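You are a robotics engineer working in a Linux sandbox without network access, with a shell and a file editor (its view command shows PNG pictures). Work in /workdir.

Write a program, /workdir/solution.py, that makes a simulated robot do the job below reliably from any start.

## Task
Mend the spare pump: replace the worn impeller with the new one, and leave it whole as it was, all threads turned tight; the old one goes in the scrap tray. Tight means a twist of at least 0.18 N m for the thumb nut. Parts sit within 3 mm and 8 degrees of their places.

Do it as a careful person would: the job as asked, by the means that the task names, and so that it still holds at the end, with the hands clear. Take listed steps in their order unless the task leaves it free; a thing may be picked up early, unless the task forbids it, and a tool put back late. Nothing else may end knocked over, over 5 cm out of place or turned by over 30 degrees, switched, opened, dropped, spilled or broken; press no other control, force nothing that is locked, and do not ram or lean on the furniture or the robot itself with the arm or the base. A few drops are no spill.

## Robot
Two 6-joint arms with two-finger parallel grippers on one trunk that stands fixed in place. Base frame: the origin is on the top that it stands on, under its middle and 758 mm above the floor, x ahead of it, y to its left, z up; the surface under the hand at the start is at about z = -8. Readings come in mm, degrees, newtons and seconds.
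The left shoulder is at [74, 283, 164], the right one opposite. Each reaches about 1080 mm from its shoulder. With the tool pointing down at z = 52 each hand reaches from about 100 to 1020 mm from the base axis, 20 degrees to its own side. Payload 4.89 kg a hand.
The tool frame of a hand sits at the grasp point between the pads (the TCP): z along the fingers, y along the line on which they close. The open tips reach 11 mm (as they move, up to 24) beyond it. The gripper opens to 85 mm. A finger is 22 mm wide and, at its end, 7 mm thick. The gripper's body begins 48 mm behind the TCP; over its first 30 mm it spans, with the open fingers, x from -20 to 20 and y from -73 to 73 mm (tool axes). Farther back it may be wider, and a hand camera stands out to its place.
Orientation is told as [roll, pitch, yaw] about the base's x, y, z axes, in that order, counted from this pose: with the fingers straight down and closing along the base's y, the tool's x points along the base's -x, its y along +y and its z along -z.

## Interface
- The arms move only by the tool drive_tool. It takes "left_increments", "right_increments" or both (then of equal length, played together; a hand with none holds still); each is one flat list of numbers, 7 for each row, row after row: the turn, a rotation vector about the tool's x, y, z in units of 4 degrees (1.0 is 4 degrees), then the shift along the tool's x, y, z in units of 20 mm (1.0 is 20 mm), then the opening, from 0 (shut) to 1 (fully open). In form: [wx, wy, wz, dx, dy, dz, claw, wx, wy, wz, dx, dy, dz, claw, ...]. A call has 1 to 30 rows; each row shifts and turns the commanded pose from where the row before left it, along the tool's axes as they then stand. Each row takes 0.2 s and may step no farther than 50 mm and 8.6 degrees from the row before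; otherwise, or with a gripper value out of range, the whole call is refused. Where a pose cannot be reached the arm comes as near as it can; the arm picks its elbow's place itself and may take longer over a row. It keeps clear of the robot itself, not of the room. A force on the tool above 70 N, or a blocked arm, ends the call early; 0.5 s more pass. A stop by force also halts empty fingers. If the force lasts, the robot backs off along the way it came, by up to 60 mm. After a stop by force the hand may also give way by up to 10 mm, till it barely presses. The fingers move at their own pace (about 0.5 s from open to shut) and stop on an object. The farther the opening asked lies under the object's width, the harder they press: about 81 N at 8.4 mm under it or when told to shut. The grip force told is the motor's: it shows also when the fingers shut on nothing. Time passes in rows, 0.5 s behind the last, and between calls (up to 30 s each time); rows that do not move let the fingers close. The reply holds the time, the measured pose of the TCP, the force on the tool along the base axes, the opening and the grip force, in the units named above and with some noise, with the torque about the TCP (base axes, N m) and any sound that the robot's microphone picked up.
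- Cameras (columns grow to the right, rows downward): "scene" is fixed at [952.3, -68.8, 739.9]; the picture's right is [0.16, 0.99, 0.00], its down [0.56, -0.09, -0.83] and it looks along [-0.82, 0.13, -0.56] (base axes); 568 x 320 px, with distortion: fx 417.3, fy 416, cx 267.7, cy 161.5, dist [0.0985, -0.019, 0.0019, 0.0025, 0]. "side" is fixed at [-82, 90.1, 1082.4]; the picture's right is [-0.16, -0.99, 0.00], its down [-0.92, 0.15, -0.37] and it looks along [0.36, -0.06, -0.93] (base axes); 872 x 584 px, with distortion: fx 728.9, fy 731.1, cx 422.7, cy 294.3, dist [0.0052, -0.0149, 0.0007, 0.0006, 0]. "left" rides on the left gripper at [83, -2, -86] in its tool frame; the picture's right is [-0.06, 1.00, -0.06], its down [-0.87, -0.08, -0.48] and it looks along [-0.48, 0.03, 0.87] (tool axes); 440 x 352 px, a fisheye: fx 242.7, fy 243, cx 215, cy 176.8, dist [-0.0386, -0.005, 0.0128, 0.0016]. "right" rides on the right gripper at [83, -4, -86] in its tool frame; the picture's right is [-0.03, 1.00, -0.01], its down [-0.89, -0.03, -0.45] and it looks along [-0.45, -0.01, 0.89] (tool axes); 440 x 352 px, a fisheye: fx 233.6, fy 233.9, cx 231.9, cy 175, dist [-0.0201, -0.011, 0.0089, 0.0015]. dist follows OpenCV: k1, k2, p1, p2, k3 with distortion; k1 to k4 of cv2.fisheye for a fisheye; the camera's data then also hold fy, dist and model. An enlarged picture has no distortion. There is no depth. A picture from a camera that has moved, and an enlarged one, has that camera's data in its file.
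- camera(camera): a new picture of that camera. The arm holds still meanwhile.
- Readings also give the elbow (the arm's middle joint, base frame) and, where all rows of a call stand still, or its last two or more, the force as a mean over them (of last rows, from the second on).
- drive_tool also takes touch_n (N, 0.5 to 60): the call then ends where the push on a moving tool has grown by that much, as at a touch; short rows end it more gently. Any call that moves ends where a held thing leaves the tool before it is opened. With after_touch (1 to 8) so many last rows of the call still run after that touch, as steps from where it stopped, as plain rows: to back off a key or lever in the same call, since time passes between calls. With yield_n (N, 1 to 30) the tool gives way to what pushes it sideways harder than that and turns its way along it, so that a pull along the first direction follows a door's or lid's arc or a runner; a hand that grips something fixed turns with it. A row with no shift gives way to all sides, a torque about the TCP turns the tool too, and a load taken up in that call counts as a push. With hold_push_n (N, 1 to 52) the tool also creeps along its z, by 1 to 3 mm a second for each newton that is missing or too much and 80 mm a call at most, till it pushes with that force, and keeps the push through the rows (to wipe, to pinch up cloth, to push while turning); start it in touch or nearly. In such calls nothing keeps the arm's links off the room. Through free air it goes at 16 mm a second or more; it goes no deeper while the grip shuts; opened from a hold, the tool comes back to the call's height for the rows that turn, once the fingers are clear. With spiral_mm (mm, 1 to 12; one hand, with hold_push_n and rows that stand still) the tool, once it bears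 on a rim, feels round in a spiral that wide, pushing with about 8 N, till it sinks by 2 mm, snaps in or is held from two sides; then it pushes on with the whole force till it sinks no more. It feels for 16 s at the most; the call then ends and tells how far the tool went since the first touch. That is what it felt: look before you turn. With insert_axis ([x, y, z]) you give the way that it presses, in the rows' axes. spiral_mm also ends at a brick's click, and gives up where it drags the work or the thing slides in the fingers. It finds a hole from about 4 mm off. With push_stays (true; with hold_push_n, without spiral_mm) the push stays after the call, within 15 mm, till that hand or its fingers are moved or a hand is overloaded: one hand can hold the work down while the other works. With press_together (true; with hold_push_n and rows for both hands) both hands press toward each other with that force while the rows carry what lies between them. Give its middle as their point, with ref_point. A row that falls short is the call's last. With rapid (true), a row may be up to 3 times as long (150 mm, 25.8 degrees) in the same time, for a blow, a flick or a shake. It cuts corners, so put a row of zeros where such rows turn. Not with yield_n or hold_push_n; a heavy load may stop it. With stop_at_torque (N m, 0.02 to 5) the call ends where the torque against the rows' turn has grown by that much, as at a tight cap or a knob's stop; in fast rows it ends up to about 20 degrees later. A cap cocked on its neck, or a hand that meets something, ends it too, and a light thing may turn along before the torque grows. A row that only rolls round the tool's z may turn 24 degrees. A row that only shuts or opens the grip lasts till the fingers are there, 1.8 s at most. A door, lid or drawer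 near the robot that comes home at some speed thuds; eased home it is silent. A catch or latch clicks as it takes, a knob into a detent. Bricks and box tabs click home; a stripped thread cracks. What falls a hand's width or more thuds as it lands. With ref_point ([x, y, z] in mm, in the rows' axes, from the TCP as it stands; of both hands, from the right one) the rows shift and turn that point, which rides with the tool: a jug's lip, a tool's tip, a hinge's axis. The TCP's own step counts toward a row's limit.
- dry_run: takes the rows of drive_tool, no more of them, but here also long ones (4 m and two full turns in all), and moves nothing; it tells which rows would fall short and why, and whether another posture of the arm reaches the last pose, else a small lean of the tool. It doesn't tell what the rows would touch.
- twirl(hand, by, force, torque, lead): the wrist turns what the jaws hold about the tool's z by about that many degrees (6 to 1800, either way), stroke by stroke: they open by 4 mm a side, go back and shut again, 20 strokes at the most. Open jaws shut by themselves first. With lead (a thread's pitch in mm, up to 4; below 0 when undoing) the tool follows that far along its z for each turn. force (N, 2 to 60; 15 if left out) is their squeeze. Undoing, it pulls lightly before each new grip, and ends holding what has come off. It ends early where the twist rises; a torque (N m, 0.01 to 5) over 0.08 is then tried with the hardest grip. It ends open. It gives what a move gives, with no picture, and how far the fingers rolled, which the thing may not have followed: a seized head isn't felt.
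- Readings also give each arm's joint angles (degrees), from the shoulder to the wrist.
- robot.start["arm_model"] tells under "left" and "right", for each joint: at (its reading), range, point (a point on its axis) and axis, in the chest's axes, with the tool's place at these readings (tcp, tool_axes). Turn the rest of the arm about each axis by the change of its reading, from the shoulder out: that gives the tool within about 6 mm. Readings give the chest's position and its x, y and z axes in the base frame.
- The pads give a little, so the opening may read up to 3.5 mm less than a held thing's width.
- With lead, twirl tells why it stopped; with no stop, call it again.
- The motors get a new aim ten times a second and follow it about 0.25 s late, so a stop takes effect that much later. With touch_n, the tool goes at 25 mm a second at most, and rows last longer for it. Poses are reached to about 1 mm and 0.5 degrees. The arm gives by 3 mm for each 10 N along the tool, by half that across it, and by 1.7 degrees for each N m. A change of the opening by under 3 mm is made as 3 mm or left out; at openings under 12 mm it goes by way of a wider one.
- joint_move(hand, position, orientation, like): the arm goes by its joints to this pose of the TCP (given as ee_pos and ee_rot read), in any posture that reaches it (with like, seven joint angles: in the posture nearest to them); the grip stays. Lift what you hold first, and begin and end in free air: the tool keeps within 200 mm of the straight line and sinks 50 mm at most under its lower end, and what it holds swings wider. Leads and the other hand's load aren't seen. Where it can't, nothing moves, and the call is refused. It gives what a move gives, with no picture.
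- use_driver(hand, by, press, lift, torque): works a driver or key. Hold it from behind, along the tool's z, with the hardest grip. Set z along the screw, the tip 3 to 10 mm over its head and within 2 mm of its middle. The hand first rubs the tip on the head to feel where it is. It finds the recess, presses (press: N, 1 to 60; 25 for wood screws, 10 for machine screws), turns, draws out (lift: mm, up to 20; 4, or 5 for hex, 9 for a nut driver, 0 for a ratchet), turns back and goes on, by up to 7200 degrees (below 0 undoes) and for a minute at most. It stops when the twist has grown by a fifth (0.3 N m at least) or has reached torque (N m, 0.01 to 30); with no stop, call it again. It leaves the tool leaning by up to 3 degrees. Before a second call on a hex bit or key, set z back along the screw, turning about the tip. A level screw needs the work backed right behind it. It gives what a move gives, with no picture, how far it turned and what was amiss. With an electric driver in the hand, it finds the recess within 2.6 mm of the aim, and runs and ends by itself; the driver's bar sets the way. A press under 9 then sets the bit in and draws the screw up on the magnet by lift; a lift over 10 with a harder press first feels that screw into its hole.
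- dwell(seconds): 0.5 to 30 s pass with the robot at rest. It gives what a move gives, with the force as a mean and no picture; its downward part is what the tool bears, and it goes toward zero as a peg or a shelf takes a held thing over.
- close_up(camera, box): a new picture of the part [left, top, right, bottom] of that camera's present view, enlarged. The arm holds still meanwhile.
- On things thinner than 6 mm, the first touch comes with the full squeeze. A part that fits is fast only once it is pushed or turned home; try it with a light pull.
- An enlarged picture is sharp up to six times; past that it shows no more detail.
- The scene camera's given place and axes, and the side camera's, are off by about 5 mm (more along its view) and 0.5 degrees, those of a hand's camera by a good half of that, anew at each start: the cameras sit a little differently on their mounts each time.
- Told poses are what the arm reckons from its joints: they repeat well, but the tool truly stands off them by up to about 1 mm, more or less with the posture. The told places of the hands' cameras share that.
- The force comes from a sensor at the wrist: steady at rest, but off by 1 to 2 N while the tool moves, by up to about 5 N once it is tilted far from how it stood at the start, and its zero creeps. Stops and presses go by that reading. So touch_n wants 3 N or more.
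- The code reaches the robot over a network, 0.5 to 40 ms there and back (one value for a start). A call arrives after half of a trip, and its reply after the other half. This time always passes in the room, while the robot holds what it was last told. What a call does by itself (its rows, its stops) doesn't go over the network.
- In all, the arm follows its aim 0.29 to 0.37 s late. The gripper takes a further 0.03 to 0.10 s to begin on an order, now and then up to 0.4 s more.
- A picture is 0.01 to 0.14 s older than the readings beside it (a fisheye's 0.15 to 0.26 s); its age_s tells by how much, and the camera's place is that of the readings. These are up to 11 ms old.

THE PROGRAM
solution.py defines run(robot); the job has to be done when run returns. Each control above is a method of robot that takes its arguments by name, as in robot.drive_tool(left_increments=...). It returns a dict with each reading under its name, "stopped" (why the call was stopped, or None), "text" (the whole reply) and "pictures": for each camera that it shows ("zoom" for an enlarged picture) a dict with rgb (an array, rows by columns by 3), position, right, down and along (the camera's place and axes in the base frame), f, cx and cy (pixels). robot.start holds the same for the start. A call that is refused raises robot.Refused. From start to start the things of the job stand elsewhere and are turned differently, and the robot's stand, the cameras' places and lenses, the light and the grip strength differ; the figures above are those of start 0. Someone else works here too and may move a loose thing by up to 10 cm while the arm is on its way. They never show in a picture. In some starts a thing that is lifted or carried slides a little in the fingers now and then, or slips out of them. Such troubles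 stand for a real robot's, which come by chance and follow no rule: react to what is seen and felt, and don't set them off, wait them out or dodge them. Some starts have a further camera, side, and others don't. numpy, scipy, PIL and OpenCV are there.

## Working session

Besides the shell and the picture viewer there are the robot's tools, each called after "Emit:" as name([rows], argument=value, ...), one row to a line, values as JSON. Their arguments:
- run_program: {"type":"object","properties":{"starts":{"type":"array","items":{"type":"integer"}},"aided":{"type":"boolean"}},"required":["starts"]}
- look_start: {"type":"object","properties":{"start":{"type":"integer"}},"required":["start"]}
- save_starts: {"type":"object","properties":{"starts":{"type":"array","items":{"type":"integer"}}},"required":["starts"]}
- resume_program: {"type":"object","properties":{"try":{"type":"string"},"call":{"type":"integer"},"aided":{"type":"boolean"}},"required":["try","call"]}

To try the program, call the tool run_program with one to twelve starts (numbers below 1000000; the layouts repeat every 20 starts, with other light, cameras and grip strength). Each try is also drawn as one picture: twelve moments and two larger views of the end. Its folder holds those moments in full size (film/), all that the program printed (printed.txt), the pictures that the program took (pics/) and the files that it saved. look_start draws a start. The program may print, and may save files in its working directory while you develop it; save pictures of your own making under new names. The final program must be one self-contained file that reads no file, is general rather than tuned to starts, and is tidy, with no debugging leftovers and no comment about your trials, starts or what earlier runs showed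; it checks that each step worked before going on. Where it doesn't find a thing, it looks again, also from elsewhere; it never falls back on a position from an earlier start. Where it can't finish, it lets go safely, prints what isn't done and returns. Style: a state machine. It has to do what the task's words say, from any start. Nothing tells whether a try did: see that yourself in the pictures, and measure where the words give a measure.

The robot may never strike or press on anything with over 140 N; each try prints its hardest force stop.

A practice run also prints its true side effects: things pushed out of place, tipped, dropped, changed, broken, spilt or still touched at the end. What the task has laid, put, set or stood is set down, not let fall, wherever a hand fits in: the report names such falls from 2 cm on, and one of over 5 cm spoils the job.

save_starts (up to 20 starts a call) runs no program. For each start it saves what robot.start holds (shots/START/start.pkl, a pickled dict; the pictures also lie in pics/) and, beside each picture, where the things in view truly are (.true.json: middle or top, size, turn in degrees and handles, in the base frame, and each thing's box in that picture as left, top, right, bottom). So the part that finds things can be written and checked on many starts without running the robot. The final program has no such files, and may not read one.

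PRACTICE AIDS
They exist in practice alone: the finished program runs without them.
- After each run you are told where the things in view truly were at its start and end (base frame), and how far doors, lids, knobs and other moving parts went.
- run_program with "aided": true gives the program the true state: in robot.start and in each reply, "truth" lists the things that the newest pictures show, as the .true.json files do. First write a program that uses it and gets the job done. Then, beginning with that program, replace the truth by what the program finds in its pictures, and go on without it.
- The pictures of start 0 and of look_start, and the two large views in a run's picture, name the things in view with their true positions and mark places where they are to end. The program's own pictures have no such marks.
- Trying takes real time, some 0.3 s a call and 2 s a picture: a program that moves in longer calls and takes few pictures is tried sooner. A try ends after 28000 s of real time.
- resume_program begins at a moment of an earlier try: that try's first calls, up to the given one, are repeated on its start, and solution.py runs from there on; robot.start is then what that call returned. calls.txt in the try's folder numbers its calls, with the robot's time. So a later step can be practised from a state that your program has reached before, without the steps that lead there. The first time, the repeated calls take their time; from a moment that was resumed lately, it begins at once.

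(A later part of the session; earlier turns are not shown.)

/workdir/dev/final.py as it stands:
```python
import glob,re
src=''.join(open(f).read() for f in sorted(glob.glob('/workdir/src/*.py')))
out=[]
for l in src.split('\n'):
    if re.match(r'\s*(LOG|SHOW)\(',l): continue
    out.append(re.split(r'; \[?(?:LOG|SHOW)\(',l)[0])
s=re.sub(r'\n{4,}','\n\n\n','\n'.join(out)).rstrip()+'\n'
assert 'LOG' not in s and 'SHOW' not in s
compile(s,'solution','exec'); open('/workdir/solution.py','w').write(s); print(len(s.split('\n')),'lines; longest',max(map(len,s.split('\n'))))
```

```bash
cd /workdir && cat src/f_job.py
```

```text
# ---------------------------------------------------------------- the job

TRAVEL_Z = 215.0         # above the board: whatever is held clears the pump
LOOSE_TOP = 54.0         # above the board: no loose part is taller
CLUTTER_TOP = 250.0      # above the board: nothing that stands near it is taller
FREE_MARGIN = 75.0       # round the board
LOOKOUTS = ((290, 0, 410), (330, 150, 400), (330, -150, 400), (400, 0, 430))
GOOD_FIT = 0.6           # share of a body's edges that has to be found in place
SURE_FIT = 0.72          # from this share on, no better match is looked for
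FAIR_FIT = 0.5           # the same for a loose part, which may have toppled
LEANS = (-33, 49)        # how far the hand can pitch close to the board, with its camera below and above
TURNS = sorted(range(-165, 181, 15), key=abs)  # of the wrist from its middle, in the order of preference
PROPPED = (14, 30, 70, 110, 150, 166)  # tilts at which a part that leans on something is looked for
FINGER_ROOM = 13.0       # how much wider than a part the fingers open
LIGHT_GRIP = 4.5         # how far under a nut's width the fingers are driven to spin it
PRESS = 4.5              # how far the arm is sprung down on a nut to keep the pump from turning with it
PUSH_HOME = 6.5          # how far it is sprung down to push a part onto its seat
NEARLY_DOWN = 1.1        # from this far above their seats, the nuts are turned in turns
SEATED = 2.0             # a part that stops farther above its seat than this is not on it
TIGHT = 0.28             # N m
WORN_TINT = 0.28         # how much less yellow than the new impeller the worn one is
MOST_SETBACKS = 10       # for each part


def impeller_tint(view, body, screens):
    """How yellow, as against rust red, the impeller's disc looks."""
    own = lattice(18, 1.5)
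    points = body.to_world(own[np.linalg.norm(own, axis=1) > 11] + 10 * UP)
    pixels = view.project(points)
    pixels = pixels[view.shows(pixels) & ~view.hidden(points, screens)]
    if len(pixels) < 20:
        raise Trouble("too little of the impeller shows")
    red, green, blue = view.colours(pixels)
    return float(np.median(2 * green - red - blue))


class Job:
    def __init__(self, robot):
        self.arm, self.other_arm = Arm(robot, "left"), Arm(robot, "right")
        self.board, self.board_z = None, 0.0
        self.foot = self.tray = self.overview = None
        self.brassy = []               # places where the new impeller may lie
        self.parts = pump_parts()      # what belongs on the foot
        self.nuts = self.parts[-2:]
        self.fitted = len(self.parts)  # how many of the parts are on it
        self.keep = 0                  # how many of them may stay there
        self.spare = Part(STAGE_IMPELLER, None)
        self.loose = [self.spare]      # what lies on the board or is in the hand
        self.worn = None
        self.part = self.spare         # what is being worked on
        self.held = None               # its body in the frame of the hand
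        self.jaws = 0.0                # its width between the pads
        self.tried = []                # places where it could not be set down

    # ------------------------------------------------------------ what is where

    @property
    def stack(self):
        return self.parts[:self.fitted]

    @property
    def pump(self):
        return assembled(self.foot, self.stack)

    def in_hand(self):
        return [self.held.out_of(self.arm.tcp, self.arm.axes)] if self.held else []

    def gripping(self):
        return -4.0 < self.arm.width - self.jaws < 3.5 and self.arm.read("grasp_force") > 8

    def seated(self, part):
        return Body(part.kind.shape, self.foot.to_world(part.seat) + part.slack * UP, self.foot.axes, self.foot.scale)

    def floor_at(self, point):
        """The height of the first surface under the point."""
        if apart(point, self.tray.origin) < 48:
            return self.board_z + TRAY_FLOOR
        floors = [self.board_z - (BOARD_THICKNESS if self.board.depth(point[:2]) < -8 else 0)]
        for body in self.pump.whole:
            own = body.to_own(point)
            floors += [body.on_axis(prism.high)[2] for prism in body.shape.prisms
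                       if prism.outline.depth(own[:2]) > 0 and own[2] > prism.low - 1]
        return max(floors)

    def resting(self, kind, point, yaw, tilt=0.0, roll=0.0):
        """A body of that kind with its middle over the point, on whatever is under it."""
        body = Body(kind.shape, np.zeros(3), spun(yaw) @ turned([0, tilt, 0]) @ spun(roll), self.foot.scale)
        return body.moved(at_height(point - body.middle, self.floor_at(point) - body.lowest))

    def surroundings(self, part):
        return [*self.pump.whole, self.tray, *(other.body for other in self.loose if other is not part and other.body)]

    def clearances(self, part, poses, width):
        """For each pose the least gap between all but the part and the hand, open round that width, on its way down."""
        balls = np.array([self.arm.balls(pose, width + FINGER_ROOM) for pose in poses])
        way = balls[..., :3] + np.multiply.outer((0, 20, 40, 60), UP)[:, None, None]
        gaps = distance(self.surroundings(part), way).min(0)
        unknown = np.maximum(self.board.depth(balls[..., :2]) + FREE_MARGIN, balls[..., 2] - self.board_z - CLUTTER_TOP)
        return np.minimum(gaps - balls[..., 3], 10 + (unknown - balls[..., 3]) / 2).min(1)

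    def width_of(self, part):
        return part.kind.width * self.foot.scale[0]

    def grip_point(self, kind, body):
        return body.on_axis(kind.tips) + tip_reach(kind.width * self.foot.scale[0]) * UP

    def waist_pose(self, kind, body, yaw, pitch):
        """The pose that has the leaning hand's fingertips just past the part's waist, and off the floor."""
        _, across, along = tool_axes(yaw, pitch).T
        waist = body.middle if abs(across @ body.axes[:, 2]) > 0.7 else body.on_axis(kind.waist)
        tips = waist + 0.2 * kind.girth * along
        tips[2] = max(tips[2], body.lowest + 1.5 + 11 * np.linalg.norm(along[:2]))
        return self.arm.unwound(tips - tip_reach(kind.girth) * along, yaw, pitch)

    def pump_yaw(self):
        """The hand's yaw for work on the shaft: the fingers close across the line of the tie rods."""
        middle = self.arm.middle_yaw(self.foot.origin)
        return middle + wrap(self.foot.yaw - middle, 180)

    def ways_to_take(self, kind, body):
        """Sets of poses for taking a loose part, best first, each with the part's width between the pads."""
        if kind is PUMP_HEAD:
            kind = HEAD_BY_PIPE if 60 < body.tilt < 140 else HEAD_BY_SKIRT if body.tilt >= 160 else kind
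        if 20 < body.tilt < 160:
            yaws = [bearing(body.axes[:, 2]) + turn for turn in (0, 180)]
        else:
            yaws = body.yaw + self.pump_yaw() - self.foot.yaw + kind.facing + np.arange(0, 360, kind.symmetry or 15)
        if body.tilt < 20:
            poses = [self.arm.unwound(self.grip_point(kind, body), yaw) for yaw in yaws]
            if kind.same_way:
                yield poses[:1], kind.width
            yield poses, kind.width
        for pitch in (15, 30, 45) if body.tilt < 20 else (*LEANS, -20, 30, -10, 0):
            righting = [yaw for yaw in yaws if body.tilt < 20 or pitch * (heading(yaw) @ body.axes[:, 2]) > -5]
            yield [self.waist_pose(kind, body, yaw, pitch) for yaw in righting], kind.girth
        if abs(body.tilt - 90) < 12:
            yield [self.waist_pose(kind, body, yaw + 90, 0) for yaw in yaws], kind.shape.height

    def grasp(self, part, body):
        """The pose and width for taking a loose part, or None. The hand leans if the part is toppled or hemmed in."""
        found = []
        for poses, width in self.ways_to_take(part.kind, body):
            poses = list(filter(self.arm.reaches, poses))
            if poses:
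                gaps = np.minimum(self.clearances(part, poses, width), 22)
                turns = np.abs([pose[1] - self.arm.yaw for pose in poses])
                best = np.argmax(gaps + 2 * (turns < 10) - 0.01 * turns)
                found.append((gaps[best], poses[best], width * self.foot.scale[0]))
                if gaps[best] > part.margin:
                    break
        return max(found, key=first)[1:] if found else None

    def righting_pitch(self):
        """The pitch of the hand that stands the held part as nearly upright as the hand can."""
        axis = self.held.axes[:, 2]
        pitches = np.arange(LEANS[0], LEANS[1] + 1.0) if abs(axis[1]) < 0.7 else [0.0]
        return max(pitches, key=lambda pitch: tool_axes(0, pitch)[2] @ axis)

    def setting_pose(self, spot, yaw):
        """The pose that has the held part, righted as far as it goes, resting on the spot."""
        pitch = self.righting_pitch()
        body = self.held.out_of(np.zeros(3), tool_axes(yaw, pitch))
        return spot - at_height(body.middle, body.lowest), yaw, pitch

    def fitting_yaw(self):
        """The hand's yaw for work on the shaft that has the held part the way round that it was."""
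        yaw = self.pump_yaw()
        other_way = self.arm.unwound(self.foot.top, yaw + 180)
        backwards = tool_axes(yaw) @ self.held.axes[:, 0] @ self.foot.axes[:, 0] < 0
        return other_way[1] if backwards and self.part.kind.same_way and self.arm.reaches(other_way) else yaw

    def offer_pose(self, height, yaw):
        """The pose, near that yaw, that has the held part in line with its seat and at that height of the pump."""
        axes, period = tool_axes(yaw), self.part.kind.symmetry
        axes = turned(np.degrees(np.cross(axes @ self.held.axes[:, 2], UP))) @ axes
        if period:
            axes = spun(wrap(self.foot.yaw - bearing(axes @ self.held.axes[:, 0]), period)) @ axes
        return (self.foot.to_world([*self.part.seat[:2], height]) - axes @ self.held.origin, *tool_angles(axes, yaw))

    def above_seat(self):
        return self.in_hand()[0].origin[2] - self.foot.to_world(self.part.seat)[2]

    def open_places(self, part, avoid, spacing):
        """Places on the board for the part, best first: near the pump, but off the edges and the other things."""
        kind = part.kind
        spots = at_height(self.foot.origin, self.board_z) + lattice(440, spacing)
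        own_base, other_base, *avoided = (np.linalg.norm((spots - point)[:, :2], axis=1)
                                          for point in (self.arm.base, self.other_arm.base, *avoid))
        room = np.min([distance(self.surroundings(part), spots + 5 * UP), *np.subtract(avoided, 45)], 0)
        room, edge = room - kind.girth / 2, self.board.depth(spots[:, :2]) - kind.girth / 2
        wanted = 48 + (kind.radius - kind.girth / 2) / 2
        cost = (np.linalg.norm(spots - self.foot.origin, axis=1) + np.maximum(340 - own_base, 0)
                + 10 * np.maximum(22 - edge, 0) + 2 * np.maximum(60 - edge, 0) + 10 * np.maximum(wanted - room, 0))
        usable = (room > 12) & (edge > 0) & (own_base > WRIST_NEAR + 10) & (other_base > 200)
        return spots[usable][np.argsort(cost[usable])][:200]

    def free_spot(self, part, avoid, pitch=0.0):
        """A place with room for the part and the hand, and the hand's yaw there.

        A part that has to be righted further wants room for the hand to lean the other way, too.
        """
        arm, kind, others, found = self.arm, part.kind, self.surroundings(part), []
        carried = self.held.out_of(np.zeros(3), tool_axes(0, pitch)) if self.held else self.seated(part)
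        outline = carried.to_world(kind.shape.rims[::12, 0]) - at_height(carried.middle, carried.lowest)
        for spot in self.open_places(part, avoid, 10 if abs(pitch) < 8 else 25):
            body = self.resting(kind, spot, 0.0)
            poses = [self.waist_pose(kind, body, arm.middle_yaw(spot) + turn, pitch) for turn in TURNS]
            poses = list(filter(arm.reaches, poses))
            if not poses:
                continue
            outlines = spot + np.array([outline @ spun(pose[1]).T for pose in poses])
            gaps = np.minimum(self.clearances(part, poses, kind.girth), distance(others, outlines).min(1) - 8)
            if carried.tilt > 60:
                later = [arm.unwound(point, yaw + 180, pitch) for point, yaw, _ in poses]
                roomy = self.clearances(part, later, kind.girth) * list(map(arm.reaches, later))
                gaps = np.minimum(gaps, np.maximum(roomy, 8))
            best = np.minimum(gaps, 18).argmax()
            found.append((gaps[best], spot, poses[best][1]))
            if gaps[best] >= 18:
                break
        if not found or max(found, key=first)[0] < 0:
            raise Trouble(f"the board has no room for the {kind.name}")
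        return max(found, key=first)[1:]

    # ------------------------------------------------------------ moving

    def travel(self, point, *angles, opening=None):
        """Go up, across with the hand upright, and feel the way down to a pose."""
        arm, safe = self.arm, max(self.board_z + TRAVEL_Z, point[2])
        low = point[2] < safe - 25
        here, there = (at_height(arm.tcp, max(safe, arm.tcp[2])), *arm.angles), (at_height(point, safe), *angles)
        poses = [here] if arm.tcp[2] < safe - 5 else []
        poses += [arm.upright(pose) for pose in (here, there) if apart(arm.upright(pose)[0], pose[0]) > 35]
        poses += [(at_height(point, arm.tcp[2]), *angles)] if arm.tcp[2] > safe + 5 and not poses else []
        arm.move(*poses, there if low else (point, *angles), opening=opening, rest=2)
        if low and arm.feel_to((point, *angles), touch=12, step=10.0, rest=1) > 4:
            raise Trouble(f"the hand was stopped on its way down: {arm.reply['stopped']}")

    def touch_height(self, point, yaw, highest, lowest):
        """The height of the surface under the point, felt with the shut fingertips."""
        reach = tip_reach(0)
        self.travel(at_height(point, highest + reach), yaw, opening=0)
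        if self.arm.feel_to((at_height(point, lowest + reach), yaw), touch=4, step=2.5) < 1.5:
            raise Trouble("the fingertips found nothing to touch")
        z = self.arm.tcp[2] - reach
        self.arm.shift(20 * UP, step=20)
        return z

    def grip(self, pose, width):
        """From above it, take the part."""
        arm, name, self.jaws = self.arm, self.part.kind.name, width
        if arm.feel_to(pose, touch=8) > 3:
            raise Trouble(f"the fingers met something on their way to the {name}")
        arm.set_opening(0, rest=2)
        LOG("  grip", arm.tcp - pose[0], arm.force, arm.width - width, arm.read("grasp_force"))
        if not self.gripping():
            raise Trouble(f"the fingers did not close on the {name}")

    def let_go(self):
        arm = self.arm
        self.held = None
        if arm.drive(arm.still(2, self.jaws + FINGER_ROOM) + arm.shifting(45 * UP)):
            raise Trouble(f"the fingers did not come clear of the {self.part.kind.name}")
< truncated lines 264-681 >
...a light pull meets no thread.

        One that is far up already may only lie on the rod's tip, and gets the pull first.
        """
        arm, nut, swing = self.arm, self.part, self.arm.wrist_range - 2
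        self.check_pump()
        far_up = nut.slack > 6
        idle, _ = self.take_nut(swing if far_up else -swing)
        if not far_up:
            self.crack_loose()
        for either in self.nuts:
            either.holds = min(either.holds, 1) if either is not nut else 0
        stiff = None
        while nut.slack < 20 and not stiff:
            yaw = arm.yaw
            stiff = arm.drive(arm.rolling(arm.middle_yaw(arm.tcp) + swing - yaw, lead=PITCH), stop_at_torque=0.17)
            nut.slack += PITCH * (arm.yaw - yaw) / 360
            arm.shift(2.5 * UP, rest=2)
            LOG("  stroke", stiff, nut.slack, idle - arm.force[2])
            if idle - arm.force[2] < 2.8:
                arm.set_opening(0)
                stopped = arm.shift(16 * UP, step=4, touch_n=6)
                LOG("  off", nut.slack, stopped)
                if stopped and self.gripping():
                    break
                self.take_off(self.seated(nut).moved(18.5 * UP))
                return self.set_aside
            arm.drive(arm.shifting(-2.5 * UP) + self.next_grip(-swing))
        raise Trouble("a thumb nut does not come off")

    def examine(self):
        """Look at the bared impeller from two sides, for glare pales it; settle which is worn once the colours tell."""
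        part = self.part
        self.check_pump()
        part.tint = max(impeller_tint(view, self.seated(part), self.pump.whole) for view in self.opposite_views())
        LOG("  tint", part.tint, self.spare.tint)
        if part.tint < self.spare.tint - WORN_TINT or part is self.parts[0]:
            self.worn = min((seen for seen in self.parts if seen.tint is not None), key=lambda seen: seen.tint)
            self.keep = min(self.fitted, self.parts.index(self.worn))
        return self.choose

    def lift_off(self):
        """Draw the topmost part off the rods or the shaft."""
        arm, part = self.arm, self.part
        view = self.check_pump(0 if part.kind is PUMP_HEAD else 25)
        body, seen = self.seated(part), self.find_on_pump(part, view)
        if seen and np.linalg.norm(seen.origin - body.origin) > 1.5:
            body = seen
        point, yaw = self.grip_point(part.kind, body), self.pump_yaw() + part.kind.facing
        clear = max(self.foot.top[2], body.top[2]) + 32
        self.travel(at_height(point, clear), yaw, opening=self.width_of(part) + FINGER_ROOM)
        self.grip((point, yaw), self.width_of(part))
        self.take_off(body)
        self.draw_off()
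        return self.discard if part is self.worn else self.set_aside

    def set_aside(self):
        """Set the held part on a free place of the board, as nearly upright as the hand can."""
        spot, yaw = self.free_spot(self.part, self.tried[-3:], self.righting_pitch())
        self.tried.append(spot)
        self.put_down(spot, yaw)
        self.tried.clear()
        return self.choose

    def discard(self):
        """Stand the worn impeller in the scrap tray, and look whether it is in."""
        self.find_tray()
        spot = self.tray.origin + TRAY_FLOOR * UP
        poses = [self.setting_pose(spot, self.arm.middle_yaw(spot) + turn) for turn in TURNS[:-3]]
        yaw = poses[np.minimum(self.clearances(self.worn, poses, self.jaws), 14).argmax()][1]
        self.put_down(spot, yaw)
        self.find_tray()
        share, body = self.recognise(self.worn, self.arm.look_at(self.tray.origin, 55), self.tray.origin)
        if share < FAIR_FIT or apart(body.middle, self.tray.origin) > 30:
            raise Trouble("the worn impeller is not in the tray")
        self.worn.body = body
        self.spare.seat = self.worn.seat
        self.parts[self.parts.index(self.worn)] = self.spare
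        return self.choose

    def fetch(self):
        """Pick the part up from the board. One that takes a leaning hand is first stood up where there is room."""
        arm, part = self.arm, self.part
        if not self.look_closely(part, part.body):
            self.search(part)
        (point, yaw, pitch), width = self.grasp(part, part.body)
        way = tool_axes(yaw, pitch)[:, 2] if part.kind is PUMP_HEAD else -UP  # a toppled head overhangs its pipe
        hover = point + (arm.tcp[2] - point[2]) * way / way[2], yaw, pitch
        if abs(yaw - arm.yaw) < 20 and abs(pitch - arm.angles[1]) < 5:
            arm.move(hover, opening=width + FINGER_ROOM)
        else:
            self.travel(*hover, opening=width + FINGER_ROOM)
        part.margin += 7
        self.grip((point, yaw, pitch), width)
        self.held, part.margin = part.body.into(arm.tcp, arm.axes), Part.margin
        if pitch or part.body.tilt > 20:
            part.setbacks += 1
            return self.set_aside
        if part is self.worn:
            return self.discard
        return self.start_thread if part in self.nuts else self.fit_on

    def offer(self, yaw):
        """Bring the held part to just over the shaft or the rods."""
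        entry = self.part.kind.entry
        self.travel(*self.offer_pose(entry + 22, yaw))
        self.look_in_hand()
        if np.linalg.norm(self.held.origin[:2]) > 3 or self.held.tilt < 176:
            raise Trouble(f"the {self.part.kind.name} has slid in the fingers")
        self.arm.move(self.offer_pose(entry + 7, yaw), rest=2)

    def fit_on(self):
        """Lower the held part over the shaft or the rods and press it onto its seat."""
        arm, part = self.arm, self.part
        self.check_pump()
        self.offer(self.fitting_yaw())
        down = -self.foot.axes[:, 2]
        for attempt in range(4):
            if attempt or not arm.shift(17 * down, step=2.5, touch_n=5):
                arm.drive(arm.swaying((self.above_seat() + 8) * down, part.kind.play, 1.5), touch_n=16)
            self.require_hold()
            LOG("  lowered", arm.reply["stopped"], self.above_seat(), arm.force, arm.read("torque"))
            gap = self.above_seat()
            if gap < 4:
                arm.shift(PUSH_HOME * down, step=2, rest=2)
                LOG("  pressed", self.above_seat(), arm.force, arm.read("torque"))
                arm.shift((gap - self.above_seat() - PUSH_HOME) * down, step=3)
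                if self.above_seat() < 1.8:
                    self.leave_on()
                    self.let_go()
                    return self.check_height if part.kind is PUMP_HEAD else self.choose
            if part.kind.symmetry and attempt != 1:
                sway = 12 if part.kind is STAGE_IMPELLER else 2
                for turn in (sway, -2 * sway, sway):
                    if arm.drive(arm.rolling(turn, sway / 8), hold_push_n=8, stop_at_torque=0.2):
                        break
            else:
                arm.drive(arm.still(4), hold_push_n=10, spiral_mm=3)
            LOG("  WIGGLED", arm.reply["stopped"], self.above_seat())
        raise Trouble(f"the {part.kind.name} does not go onto its seat")

    def check_height(self):
        """Feel whether the pump is as tall as it was. No nut cocks the head now, so this also tells the nuts' seats."""
        top = self.foot.on_axis(PUMP_TOP)
        height = self.touch_height(top, self.pump_yaw(), top[2] + 10, top[2] - 10)
        LOG("  height", height - top[2])
        if height > top[2] + SEATED:
            self.keep = 0
            raise Trouble("the pump stands too tall: a part is not on its seat")
        self.foot = replace(self.foot, scale=sized(self.foot.scale[0], (height - self.board_z) / PUMP_TOP))
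        return self.choose

    def start_thread(self):
        """Set the held nut on its rod and turn it till a light pull meets the thread."""
        arm, nut, swing = self.arm, self.part, self.arm.wrist_range - 2
        self.check_pump()
        self.offer(arm.middle_yaw(self.seated(nut).origin) + swing)
        idle = arm.force[2]
        arm.shift(-20 * UP, step=1.5, touch_n=4)
        LOG("  nut touch", self.above_seat())
        for _ in range(2):
            slack = self.above_seat() - PITCH
            arm.drive(arm.rolling(-2 * swing, 14), hold_push_n=4, stop_at_torque=0.2)
            LOG("  first", arm.reply["stopped"], self.above_seat())
            arm.shift(4 * UP, rest=2)
            LOG("  pull", idle - arm.force[2], self.above_seat())
            self.require_hold()
            if idle - arm.force[2] > 2.8:
                arm.shift(-2.5 * UP)
                nut.slack = slack
                self.leave_on()
                self.let_go()
                return self.run_down
            arm.drive(arm.rolling(arm.middle_yaw(arm.tcp) + swing - arm.yaw) + arm.shifting(-2.5 * UP))
            arm.drive(arm.still(4), hold_push_n=5, spiral_mm=2)
            LOG("  SPIRAL", arm.reply["stopped"], self.above_seat())
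        raise Trouble("a thumb nut does not take the thread")

    def run_down(self):
        """Spin the nut down to just short of the head, which one tight nut alone would cock."""
        arm, nut, swing = self.arm, self.part, self.arm.wrist_range - 2
        self.check_pump()
        self.feel_slack(nut)
        while nut.slack > NEARLY_DOWN:
            before = nut.slack
            turn = 360 * 0.95 * (nut.slack - NEARLY_DOWN / 2) / PITCH
            strokes = math.ceil(turn / (2 * swing))
            self.take_nut(turn / strokes / 2)
            for stroke in range(strokes):
                if stroke:
                    arm.drive(self.next_grip(turn / strokes / 2))
                yaw = arm.yaw
                stopped = arm.drive(arm.rolling(-turn / strokes, lead=PITCH), stop_at_torque=0.18)
                nut.slack += PITCH * (arm.yaw - yaw) / 360
                if stopped:
                    LOG("  STOPPED", stopped, nut.slack)
                    break
            self.let_go()
            LOG("  reckoned", nut.slack)
            self.feel_slack(nut)
            if nut.slack > max(NEARLY_DOWN, before - 0.2):
                return self.jammed
        return self.choose

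    def jammed(self):
        """The nut goes no farther. Well short of its seat it has to come off again, and so may the head."""
        nut = self.part
        if nut.slack < SEATED:
            return self.tighten
        self.keep = self.parts.index(nut) if nut.setbacks % 2 == 0 else len(self.parts) - 3
        raise Trouble("a thumb nut stops short of its seat")

    def tighten(self):
        """Give the nut a quarter turn; where it bears on the head, go on till it holds the twist twice in a row."""
        arm, nut = self.arm, self.part
        self.check_pump()
        _, idle = self.take_nut(110)
        yaw, dragged = arm.yaw, 0.0
        if nut.holds or arm.drive(arm.rolling(-90, 6, lead=PITCH), stop_at_torque=0.15):
            LOG("  bears", arm.yaw - yaw, idle)
            arm.shift(-PRESS * UP)
            stroke = 3.5
            while yaw - arm.yaw < 220 and dragged < 2 and nut.holds < 2:
                dragged -= self.wring(-stroke)
                nut.holds = nut.holds + 1 + (dragged >= 2) if arm.twist - idle > TIGHT else 0
                stroke = 3.5 if arm.twist - idle > 0.8 * TIGHT else 7
            arm.drive(arm.rolling(1.5) + arm.shifting(PRESS / 2 * UP))
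        turn = yaw - arm.yaw
        nut.slack -= PITCH * turn / 360
        LOG("  turned", turn, nut.holds)
        self.let_go()
        if turn > 20:
            other = self.nuts[nut is self.nuts[0]]
            other.holds = min(other.holds, 1)
        if dragged >= 2 and not nut.holds:
            raise Trouble("the pump turns along with a thumb nut")
        if nut.slack < -1.5 and not nut.holds:
            raise Trouble("a thumb nut does not get tight")
        return self.choose

    def verify(self):
        """Look at the whole pump and feel whether both nuts are down."""
        self.check_pump()
        for nut in self.nuts:
            self.part = nut
            self.feel_slack(nut)
            if nut.slack > SEATED:
                return self.jammed
        return self.retreat

    def recover(self):
        """After a trouble, get the hand into free air and see to what it holds or has lost."""
        arm, part = self.arm, self.part
        if self.held and not self.gripping():
            last = self.in_hand()[0]
            part.body, self.held = self.resting(part.kind, at_height(last.origin, self.board_z), last.yaw), None
        if not self.held:
            arm.set_opening(arm.width + 10)
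        elif apart(self.in_hand()[0].origin, self.seated(part).origin) < 8:
            self.draw_off()
        arm.shift(max(self.board_z + TRAVEL_Z - arm.tcp[2], 0.0) * UP, touch_n=16)
        if self.held:
            self.check_pump()
            return self.set_aside
        self.tried.clear()
        return self.find_lost if part in self.loose and self.spare.tint is not None else self.choose

    def find_lost(self):
        """Look for a part that has left the fingers: it may have fallen back onto the pump."""
        part = self.part
        view = self.check_pump(25)
        if self.fitted < len(self.parts) and part is self.parts[self.fitted]:
            body = self.find_on_pump(part, view)
            if body:
                self.leave_on()
                self.keep = min(self.keep, self.fitted - 1)
                if part in self.nuts:
                    part.slack += body.origin[2] - self.seated(part).origin[2]
                return self.choose
        self.search(part)
        return self.choose

    def retreat(self):
        self.travel(np.array(LOOKOUTS[0], float), 0.0, opening=FULL_OPENING)
        return None

    def give_up(self):
        """Tell what is not done, and lower what the hand holds onto whatever is under it."""
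        steps = {"the worn impeller is not in the scrap tray": self.spare in self.parts,
                 "the new impeller is not fitted": self.spare in self.stack,
                 "the pump is not whole": self.fitted == len(self.parts),
                 "the thumb nuts are not tight": all(nut.holds for nut in self.nuts)}
        print("Not done:", "; ".join(text for text, done in steps.items() if not done) or "the last check")
        if self.held:
            self.arm.feel_to((at_height(self.arm.tcp, self.board_z), *self.arm.angles), touch=5)
        self.jaws = self.arm.width
        self.let_go()
        return self.retreat

    def step(self, state):
        """Run a state; returns the next one."""
        try:
            return state()
        except (Trouble, ArithmeticError, ValueError) as trouble:
            print(f"{state.__name__}: {trouble}"); LOG("TROUBLE", str(trouble) if isinstance(trouble, Trouble) else __import__("traceback").format_exc())
        if state in (self.give_up, self.retreat):
            return None
        self.part.setbacks += 1
        return self.recover if self.part.setbacks <= MOST_SETBACKS + 2 else self.give_up
```

```bash
cd /workdir && cp -r src dev/src_v5 && python3 dev/final.py && python3 -m pyflakes solution.py 2>&1 | head; grep -n "truth\|open(" solution.py | head; sed -n 262,480p src/f_job.py
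```

```text
1787 lines; longest 120
python3.13: No module named pyflakes
        if arm.drive(arm.still(2, self.jaws + FINGER_ROOM) + arm.shifting(45 * UP)):
            raise Trouble(f"the fingers did not come clear of the {self.part.kind.name}")

    def put_down(self, spot, yaw):
        """Set the held part on the spot; it stays in the hand if something is in the way."""
        arm, part = self.arm, self.part
        self.travel(*self.setting_pose(spot + LOOSE_TOP * UP, yaw))
        self.look_in_hand()
        if arm.feel_to(self.setting_pose(spot + 10 * UP, yaw), touch=6) < 3:
            arm.feel_to(self.setting_pose(spot - 14 * UP, yaw), touch=4, step=2.5)
        self.require_hold()
        part.body = self.in_hand()[0]
        LOG("  put", spot, part.body.lowest - spot[2], part.body.tilt, arm.angles)
        if part.body.lowest - spot[2] > 7:
            raise Trouble(f"something is where the {part.kind.name} was to stand")
        self.let_go()

    def require_hold(self):
        if not self.gripping():
            raise Trouble(f"the {self.part.kind.name} slipped out of the fingers")

    def take_off(self, body):
        """Note that the topmost part, at that place, now goes with the hand."""
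        self.held = body.into(self.arm.tcp, self.arm.axes)
        self.fitted -= 1
        self.loose.append(self.part)

    def leave_on(self):
        """Note that the held part now belongs to the pump."""
        self.held = None
        self.fitted += 1
        self.loose.remove(self.part)

    def draw_off(self):
        """Work the held part up and off the shaft or the rods, never pulling hard enough to lift the pump."""
        arm, part, up = self.arm, self.part, self.foot.axes[:, 2]
        clear = (part.kind.entry - part.seat[2]) * self.foot.scale[2] + 6
        for attempt in range(6):
            rise = clear + 2 - self.above_seat()
            if rise < 2 or not arm.drive(arm.swaying(rise * up, part.kind.play, 0.8 if attempt else 1.3), touch_n=13):
                return
            self.require_hold()
            LOG("  STUCK", self.above_seat(), arm.force, arm.read("torque"))
            arm.drive(arm.swaying((0.3 * min(arm.force[2], 0) - 0.3) * up, 1.8 * part.kind.play, 0.5) + arm.still(2))
            if arm.force[2] < -14:
                break
        arm.drive(arm.still(6), hold_push_n=2)
        self.leave_on()
        self.keep = min(self.keep, self.fitted - 1)
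        raise Trouble(f"the {part.kind.name} is stuck")

    def take_nut(self, turn):
        """Grip a nut on its rod, with the wrist that far from its middle; returns the force and twist felt before."""
        arm, nut = self.arm, self.part
        point = self.grip_point(THUMB_NUT, self.seated(nut))
        yaw = arm.middle_yaw(point) + turn
        self.travel(point + 24 * UP, yaw, opening=self.width_of(nut) + FINGER_ROOM)
        idle = arm.force[2], arm.twist
        self.grip((point, yaw), self.width_of(nut))
        return idle

    def next_grip(self, turn):
        """Rows that open the fingers, wind the wrist to that far from its middle and take the nut lightly."""
        arm, width = self.arm, self.jaws
        return (arm.still(1, width + 9) + arm.rolling(arm.middle_yaw(arm.tcp) + turn - arm.yaw)
                + arm.still(1) + arm.still(1, width - LIGHT_GRIP))

    def wring(self, angle):
        """Turn the gripped nut slowly by a few degrees; returns how far the pump turned along."""
        arm = self.arm
        arm.drive(arm.rolling(angle, 2.5), stop_at_torque=1.2)
        rod = self.seated(self.part).origin
        view = arm.look_at(rod, 85)

        def swung(numbers):
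            return self.pump.out_of(rod - spun(numbers[0]) @ rod + [*numbers[1:], 0.0], spun(numbers[0]))

        turns = np.linspace(0, angle, 9)
        turn = max(turns, key=lambda turn: scan([view], [swung([turn, 0, 0])], lattice(1, 1), 0.6)[0][0])
        numbers, _ = fit([view], lambda n: swung(n + [turn, 0, 0]).whole, [1.5, 0.5, 0.5], (1.0, 0.6))
        LOG("  wring", round(arm.twist, 2), round(turn + numbers[0], 1), _, arm.force, arm.tcp[2])
        self.foot = swung([turn + numbers[0], 0, 0])
        return turn + numbers[0]

    def crack_loose(self):
        """Turn the gripped nut off the head, bearing down so that the pump stays put."""
        self.arm.shift(-PRESS * UP)
        dragged = sum(self.wring(8) for _ in range(1 + 2 * self.part.holds))
        self.arm.shift(PRESS * UP)
        if dragged > 5 + 5 * self.part.holds:
            raise Trouble("the pump turns along with a thumb nut")

    def feel_slack(self, nut):
        """Touch the nut's top to learn how far it still is from its seat."""
        top = self.seated(nut).top
        nut.slack += self.touch_height(top, self.pump_yaw(), top[2] + 8, top[2] - 10) - top[2]
        LOG("  slack", nut.slack)

    # ------------------------------------------------------------ looking

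    def lookouts(self):
        for point in LOOKOUTS:
            self.travel(np.array(point, float), 0.0)
            yield self.arm.look()

    def look_from(self, pose, point, radius):
        self.travel(*pose, opening=None if self.held else FULL_OPENING)
        return self.arm.look_at(point, radius)

    def look_down_on(self, point, radius, above):
        """A picture with the camera straight over the point, or as near to that as the arm gets."""
        arm = self.arm
        reach = np.clip(apart(point, arm.base), WRIST_NEAR - 30, WRIST_FAR)
        eye = at_height(arm.base, point[2] + above) + reach * heading(bearing(point - arm.base))
        poses = [(eye + CAMERA_OFFSET * heading(yaw), yaw) for yaw in arm.middle_yaw(eye) + np.array([0, 50, 100])]
        return self.look_from(max(poses, key=arm.reaches), point, radius)

    def spot_pump(self, view, sizes):
        """The foot's rough place, from a blue thing in the view and a closer look at it; or None."""
        for point in Chart(view, self.board_z + 50).blue_things(self.board)[:3]:
            above = self.look_down_on(at_height(point, self.board_z + 120), 105, 115)
            guesses = [assembled(Body(FOOT, at_height(point, self.board_z), spun(yaw), size), self.stack)
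                       for yaw in range(0, 180, 6) for size in sizes]
            score, foot = scan([above], guesses, lattice(42, 3), 2.5, self.in_hand())[0]
            if score > 0.14:
                return foot, above
        return None, None

    def ring_of_views(self):
        centre = self.foot.on_axis(NUT_SEAT)
        yaw = self.arm.middle_yaw(centre)
        return [self.look_from((centre + 82 * UP, yaw + turn), centre, 74) for turn in (-120, 0, 120)]

    def calibrate(self, above, ring, height):
        """Fit the camera's mount, the pump's place and size, the nuts' heights and the head's cock to the views."""
        rough = [assembled(Body(FOOT, at_height(self.foot.origin, self.board_z), spun(self.foot.yaw + turn),
                                sized(wide, height / PUMP_TOP)), self.stack)
                 for turn in (-3, 0, 3) for wide in np.arange(0.88, 1.13, 0.04)]
        seen = [scan([view.mount(np.zeros(6))], rough, lattice(16, 1.5), 1.5)[0][1] for view in ring]
        origin, wide = np.mean([body.origin for body in seen], 0), np.mean([body.scale[0] for body in seen])
        yaw = bearing(sum(body.axes[:, 0] for body in seen))
        lens = np.mean([(origin - body.origin) @ view.axes for view, body in zip(ring, seen)], 0)

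        def build(numbers):
            mount, slacks, shift, turn, (wider, taller, cock) = np.split(numbers, [6, 8, 10, 13])
            self.arm.mount_error = np.r_[lens, 0, 0, 0] + mount
            for view in (above, *ring):
                view.mount(self.arm.mount_error)
            self.nuts[0].slack, self.nuts[1].slack = 1 + slacks
            slope = math.radians(cock)
            tall = (height - (BOWL_RADIUS + 11) * abs(slope)) / PUMP_TOP
            foot = Body(FOOT, origin + [*shift, 0], turned(turn) @ spun(yaw), sized(wide + wider, tall + taller))
            *below, head, first_nut, second_nut = assembled(foot, self.stack).whole
            lift = foot.axes @ [HEAD.height / 2 * slope, 0, BOWL_RADIUS * abs(slope)]
            return [*below, head.moved(lift, cock * foot.axes[:, 1]), first_nut, second_nut]

        spread = np.r_[(2.5, 2.5, 5, 0.4, 0.4, 0.4), (1.5, 1.5), (2, 2), (0.2, 0.2, 2), (0.04, 0.002, 1.5)]
        numbers, share = fit([above, *ring], build, spread, (4, 2.5, 1.6, 1.0, 0.6))
        self.foot = build(numbers)[0]
        LOG("calib", share, self.foot.origin, self.foot.yaw, self.foot.tilt, self.foot.scale[1:] * 100, self.arm.mount_error, 1 + numbers[6:8], numbers[15], height); [SHOW(view, build(numbers)) for view in (above, *ring)]
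        if share < 0.7:
            raise Trouble("the views of the pump do not agree")

    def view_pump(self, yaw):
        """A picture of the pump from over it, or from beside it where the held head is in the way."""
        aside = CAMERA_OFFSET if self.held and self.part.kind is PUMP_HEAD else 0
        top = self.seated(self.stack[-1]).top[2] if self.stack else self.foot.on_axis(STAGE_SEATS[0])[2]
        return self.look_from((self.foot.on_axis(NUT_SEAT) + 90 * UP + aside * heading(yaw), yaw),
                              at_height(self.foot.origin, top - 10), 78)

    def opposite_views(self):
        return [self.view_pump(self.arm.middle_yaw(self.foot.origin) + turn) for turn in (-90, 90)]

    def fit_pump(self, views):
        """The foot as the views show it near its last place, or None.

        The topmost part may sit askew, or the next one may have fallen onto it.
        """
        for count, unsure in ((self.fitted, 0), (max(self.fitted - 1, 0), 1), (self.fitted + 1, 0), (self.fitted, 1)):
            screens = [*self.in_hand(), *map(self.seated, self.parts[count:count + unsure])]
            guesses = [assembled(self.foot, self.parts[:count]).moved(turn=turn * UP) for turn in (-6, -3, 0, 3, 6)]
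            guess = scan(views, guesses, lattice(8, 1.0), 1.0, screens)[0][1]
            share, foot = settle(views, guess, [2, 2, 0.3, 0.01, 0.01, 3], screens)
            LOG("  pump", count, share, foot.origin - self.foot.origin, wrap(foot.yaw - self.foot.yaw)); SHOW(views[-1], foot.whole, screens)
            if share > GOOD_FIT:
                return foot
        return None

    def check_pump(self, turn=0.0):
        """Look whether the pump stands where it stood, and find it again if not; returns the last picture."""
        view = self.view_pump(self.pump_yaw() + turn)
        foot = self.fit_pump([view])
        if foot and apart(foot.origin, self.foot.origin) < 0.8 and abs(wrap(foot.yaw - self.foot.yaw)) < 0.6:
            return view
        from_afar = (self.spot_pump(lookout, [self.foot.scale])[0] for lookout in self.lookouts())
        foot = foot or next(filter(None, from_afar), None)
        if foot is None:
            raise Trouble("the pump is not to be found")
        self.foot = replace(self.foot, origin=at_height(foot.origin, self.board_z),
                            axes=self.foot.axes @ spun(wrap(foot.yaw - self.foot.yaw, 180)))
        views = self.opposite_views()
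        foot = self.fit_pump(views)
        if foot is None:
            raise Trouble("the pump does not look as it should")
        self.foot = replace(foot, origin=at_height(foot.origin, self.board_z))
        return views[-1]

    def find_on_pump(self, part, view):
        """The part's body if the view shows it on its seat, or askew anywhere above that; else None."""
        seated = self.seated(part)
        screens = assembled(self.foot, [other for other in self.stack if other is not part]).whole
        share, body = settle([view], seated, [0.5, 0.5, 0.2, 0.1, 0.1, 3 if part.kind.symmetry else 0.01], screens)
        LOG("  on pump", share, body.origin - seated.origin, wrap(body.yaw - seated.yaw))
        if share > GOOD_FIT:
            return body
        heights = np.arange(-part.slack, part.kind.entry - part.seat[2] + 2, 1.5)
        shifts = np.vstack([lattice(3, 1.5) + z * UP for z in heights])
        guesses = [seated.moved(turn=tilt + spin * UP) for tilt in lattice(5, 5)
                   for spin in (range(-30, 30, 6) if part.kind.symmetry else [0])]
```

```bash
cd /workdir && sed -n 480,690p src/f_job.py; cat src/g_run.py
```

```text
                   for spin in (range(-30, 30, 6) if part.kind.symmetry else [0])]
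        share, body = max((settle([view], guess, [2, 2, 2, 4, 4, 3 if part.kind.symmetry else 0.01], screens)
                           for _, guess in scan([view], guesses, shifts, 1.0, screens)[:3]), key=first)
        LOG("  askew", share, body.origin - seated.origin, body.tilt); SHOW(view, [body], screens)
        return body if share > GOOD_FIT else None

    def look_in_hand(self):
        """See how the part sits in the fingers now."""
        self.require_hold()
        arm, kind, body, screens = self.arm, self.part.kind, self.in_hand()[0], self.pump.whole
        view = arm.look_at(body.middle, min(kind.radius, 55) + 16)
        spin = 2 if kind.symmetry else 0.01
        share, seen = settle([view], body, [1, 1, 0.3, 0.3, 0.3, spin], screens)
        guesses = [body.moved(turn=tilt * arm.axes[:, 1]) for tilt in range(-24, 25, 6)]
        slid_share, slid = max((settle([view], guess, [1.5, 1.5, 1.5, 3, 3, 2 * spin], screens) for _, guess in
                                scan([view], guesses, lattice(12, 1.0)[:, [0, 2, 1]] @ arm.axes.T, 0.6, screens)[:2]),
                               key=first)
        LOG("  in hand", share, (seen.origin - body.origin) @ arm.axes, seen.tilt, wrap(seen.yaw - body.yaw), "slid", slid_share, (slid.origin - body.origin) @ arm.axes, slid.tilt, "w", arm.width - self.jaws)
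        if slid_share > share + 0.1:
            seen = slid; LOG("  SLID")
        SHOW(view, [seen], screens)
        self.held = seen.into(arm.tcp, arm.axes)

    def guesses_at(self, part, view, point, tilt, turn, sway):
        """Likely bodies of the part near the point at about that tilt, each with its leeway for a fit."""
        kind = part.kind
        rolls = np.arange(0, kind.symmetry or 1, 5) - kind.symmetry / 2
        shifts = lattice(23, 1.0) * max(1.0, kind.radius / 40)
        if tilt % 180 == 0:
            leeway = (3, 10, 10) if point[2] > self.board_z + 2 * LOOSE_TOP else (0.4, 0.01, 0.01)
            guesses = [self.resting(kind, point, part.body.yaw + roll, tilt) for roll in rolls]
            for _, guess in scan([view], guesses, shifts, 0.8, self.surroundings(part))[:2]:
                yield guess, [2, 2, *leeway, 4 if kind.symmetry else 0.01]
            return
        guesses = [self.resting(kind, point, yaw, tilt, turn) for yaw in range(0, 360, min(12, 320 // kind.radius))]
        rough = [settle([view], guess, [2, 2, 0.1, sway, sway, 8], reaches=(1.6, 0.8))
                 for _, guess in scan([view], guesses, shifts, 0.6)[:16]]
        for _, guess in sorted(rough, key=first, reverse=True)[:3]:
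            rolled = [guess.moved(turn=roll * guess.axes[:, 2]) for roll in rolls]
            yield scan([view], rolled, lattice(0, 1), 0.5)[0][1], [2, 2, 1, 2 + sway, 2 + sway, 6]

    def recognise(self, part, view, point, leans=()):
        """The best match for the part near the point, upright, toppled or propped at one of the leans.

        Returns the share of its edges that was found, and its body.
        """
        kind, screens, matches = part.kind, self.surroundings(part), []
        twins = [other.middle for other in screens if other.shape is kind.shape]
        for tilt, turn in ((0, 0), *kind.rests, *itertools.product(leans, {turn for _, turn in kind.rests})):
            if tilt % 180 and max(map(first, matches)) >= SURE_FIT:
                break
            for guess, spread in self.guesses_at(part, view, point, tilt, turn, 5 if tilt in leans else 0.1):
                share, body = settle([view], guess, spread, screens)
                unseen = view.hidden(body.to_world(body.shape.rims[::4, 0]), screens).mean()
                new = all(np.linalg.norm(twin - body.middle) > 9 for twin in twins)
                matches.append((new * share * (1 - 0.6 * unseen), body))
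        share, body = max(matches, key=first)
        if kind is STAGE_IMPELLER and self.worn and share > FAIR_FIT:
            rusty = impeller_tint(view, body, screens) < self.worn.tint + 0.6 * WORN_TINT; LOG("  rusty", rusty, impeller_tint(view, body, screens) - self.worn.tint)
            share *= rusty == (part is self.worn)
        LOG("  recognise", share, body.middle, body.yaw, body.tilt, sorted({(round(b.tilt / 5) * 5, round(100 * s)) for s, b in matches if s > share - .15 > .3 and abs(b.tilt - body.tilt) > 9})); SHOW(view, [body], screens)
        return share, body

    def look_closely(self, part, body):
        """Hover over the body; if the part is there, note how it lies and return the picture of it, else None."""
        kind, grasp = part.kind, self.grasp(part, body)
        if grasp is None:
            return None
        (point, *angles), width = grasp
        self.travel(point + (kind.shape.height - kind.tips + 38) * UP, *angles, opening=width + FINGER_ROOM + 12)
        view = self.arm.look_at(body.middle, kind.radius + 24)
        share, seen = self.recognise(part, view, body.middle, [body.tilt] if 5 < body.tilt < 175 else [])
        if share < FAIR_FIT or self.grasp(part, seen) is None:
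            return None
        part.body = seen
        return view

    def sightings_on_head(self, nut):
        """Bodies that look like the nut on the head's pipe, on the other nut or on the head's plate."""
        tops = [self.seated(part).top for part in self.stack if part.kind is PUMP_HEAD or part in self.nuts]
        for point in (*tops, *self.foot.to_world([(x, 0, NUT_SEAT + 8) for x in (-30, 30)])):
            share, body = self.recognise(nut, self.look_down_on(point, 40, 90), point)
            if share > FAIR_FIT:
                yield body

    def sightings(self, part, tries, leans):
        """Bodies that look like the part from above: round its last place, then all along the board."""
        last, middle = part.body.middle, self.board.corners.mean(0)
        stations = [middle + share * max(self.board.sides, key=np.linalg.norm) for share in (-0.3, 0.0, 0.3)]
        for station in [last, *sorted(stations, key=lambda station: apart(station, last))]:
            view = self.look_down_on(at_height(station, self.board_z), 210, TRAVEL_Z + 30)
            points = Chart(view, self.board_z + 10).odd_things(self.board, self.surroundings(part))
            LOG("  search", station, np.round(points)[:, :2].astype(int).tolist() if points else None); SHOW(view, self.surroundings(part))
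            points.sort(key=lambda point: apart(point, last) - 3 * min(self.board.depth(point[:2]), 0))
            matches = []
            for point in points[:tries]:
                matches.append(self.recognise(part, self.arm.look_at(point, part.kind.radius + 30), point, leans))
                if matches[-1][0] > SURE_FIT:
                    break
            yield from (body for share, body in sorted(matches, key=first, reverse=True)
                        if share > (FAIR_FIT if self.board.depth(body.middle[:2]) > -10 else GOOD_FIT) - 0.05)

    def search(self, part):
        """Find a part that is not where it was and hover over it; returns the picture of it."""
        on_head = self.sightings_on_head(part) if part in self.nuts else ()
        for body in itertools.chain(on_head, self.sightings(part, 6, ()), self.sightings(part, 4, PROPPED)):
            view = self.look_closely(part, body)
            if view:
                return view
        raise Trouble(f"the {part.kind.name} is not to be found")

    def spot_tray(self, view):
        for point, yaw in Chart(view, self.board_z + 20).red_boxes(self.board, self.in_hand())[:1]:
            self.tray = Body(TRAY, at_height(point, self.board_z), spun(yaw), np.ones(3))
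            LOG("  tray", point, yaw); SHOW(view, [])
            return True
        return False

    def find_tray(self):
        """Look at the scrap tray from over it, and once more if it has moved."""
        for _ in range(2):
            last = self.tray.origin
            view = self.look_from((last + TRAVEL_Z * UP, self.arm.middle_yaw(last)), last, 170)
            if not self.spot_tray(view) and not any(map(self.spot_tray, self.lookouts())):
                raise Trouble("the scrap tray is not to be found")
            if apart(self.tray.origin, last) < 12:
                return

    # ------------------------------------------------------------ the states; each returns the next one

    def clear_way(self):
        """Swing the other arm round to its far side."""
        arm = self.other_arm
        start, radius = bearing(arm.tcp - arm.base), apart(arm.tcp, arm.base)
        twist = arm.yaw - arm.middle_yaw(arm.tcp)
        poses = []
        for share in np.linspace(0, 1, 24):
            point = arm.base + (radius + (540 - radius) * share) * heading(start + (-120 - start) * share)
            poses.append((at_height(point, 430), arm.middle_yaw(point) + twist * (1 - share)))
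        if arm.drive(arm.rows(*arm.legs(poses), step=90, turn=20), rapid=True):
            raise Trouble("the right arm met something on its way aside")
        return self.survey

    def survey(self):
        """Find the board, the scrap tray and the pump from high up."""
        for view in self.lookouts():
            self.board = Chart(view, self.board_z).board() or self.board
            if self.board and self.spot_tray(view):
                self.brassy = Chart(view, self.board_z + 15).yellow_things(self.board)
                self.foot, self.overview = self.spot_pump(view, [sized(0.95, 0.97), sized(1.03, 1.06)])
                if self.foot:
                    return self.measure
        raise Trouble("the board, the pump or the scrap tray is not to be seen")

    def measure(self):
        """Feel the heights of the pump and the board, and look at the pump from all round."""
        centre = self.foot.origin
        top = self.touch_height(centre, self.pump_yaw(), 175, 110)
        spot, yaw = self.free_spot(self.nuts[0], self.brassy)
        self.board_z = self.touch_height(spot, yaw, LOOSE_TOP, -20)
        self.calibrate(self.overview, self.ring_of_views(), top - self.board_z)
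        self.overview = None
        return self.inspect_spare

    def inspect_spare(self):
        """Find the new impeller and learn its colour."""
        hint = max(self.brassy, key=lambda point: apart(point, self.foot.origin), default=self.foot.origin)
        self.spare.body = self.resting(STAGE_IMPELLER, hint, 0.0)
        view = self.search(self.spare)
        self.spare.tint = impeller_tint(view, self.spare.body, [self.spare.body])
        return self.choose

    def choose(self):
        """Decide from what is where what has to be done next."""
        if self.part.setbacks > MOST_SETBACKS:
            return self.give_up
        if self.spare.tint is None:
            return self.survey
        if self.worn in self.loose and self.worn in self.parts:
            self.part = self.worn
            return self.fetch
        if self.fitted > self.keep:
            self.part = self.stack[-1]
            if self.part.kind is STAGE_IMPELLER and self.part.tint is None:
                return self.examine
            return self.unscrew if self.part in self.nuts else self.lift_off
        self.keep = len(self.parts)
        for nut in self.nuts:
            if nut in self.stack and nut.slack > NEARLY_DOWN and not nut.holds:
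                self.part = nut
                return self.run_down
        if self.fitted < len(self.parts):
            self.part = self.parts[self.fitted]
            return self.fetch
        slack = [nut for nut in self.nuts if nut.holds < 2]
        if slack:
            self.part = max(slack, key=lambda nut: nut.slack)
            return self.tighten
        return self.verify

    def unscrew(self):
        """Turn the nut up its rod stroke by stroke till a light pull meets no thread.

        One that is far up already may only lie on the rod's tip, and gets the pull first.
        """
        arm, nut, swing = self.arm, self.part, self.arm.wrist_range - 2
        self.check_pump()
        far_up = nut.slack > 6
        idle, _ = self.take_nut(swing if far_up else -swing)
        if not far_up:
            self.crack_loose()


def run(robot):
    job = Job(robot)
    state = job.clear_way
    while state:
        state = job.step(state)
```

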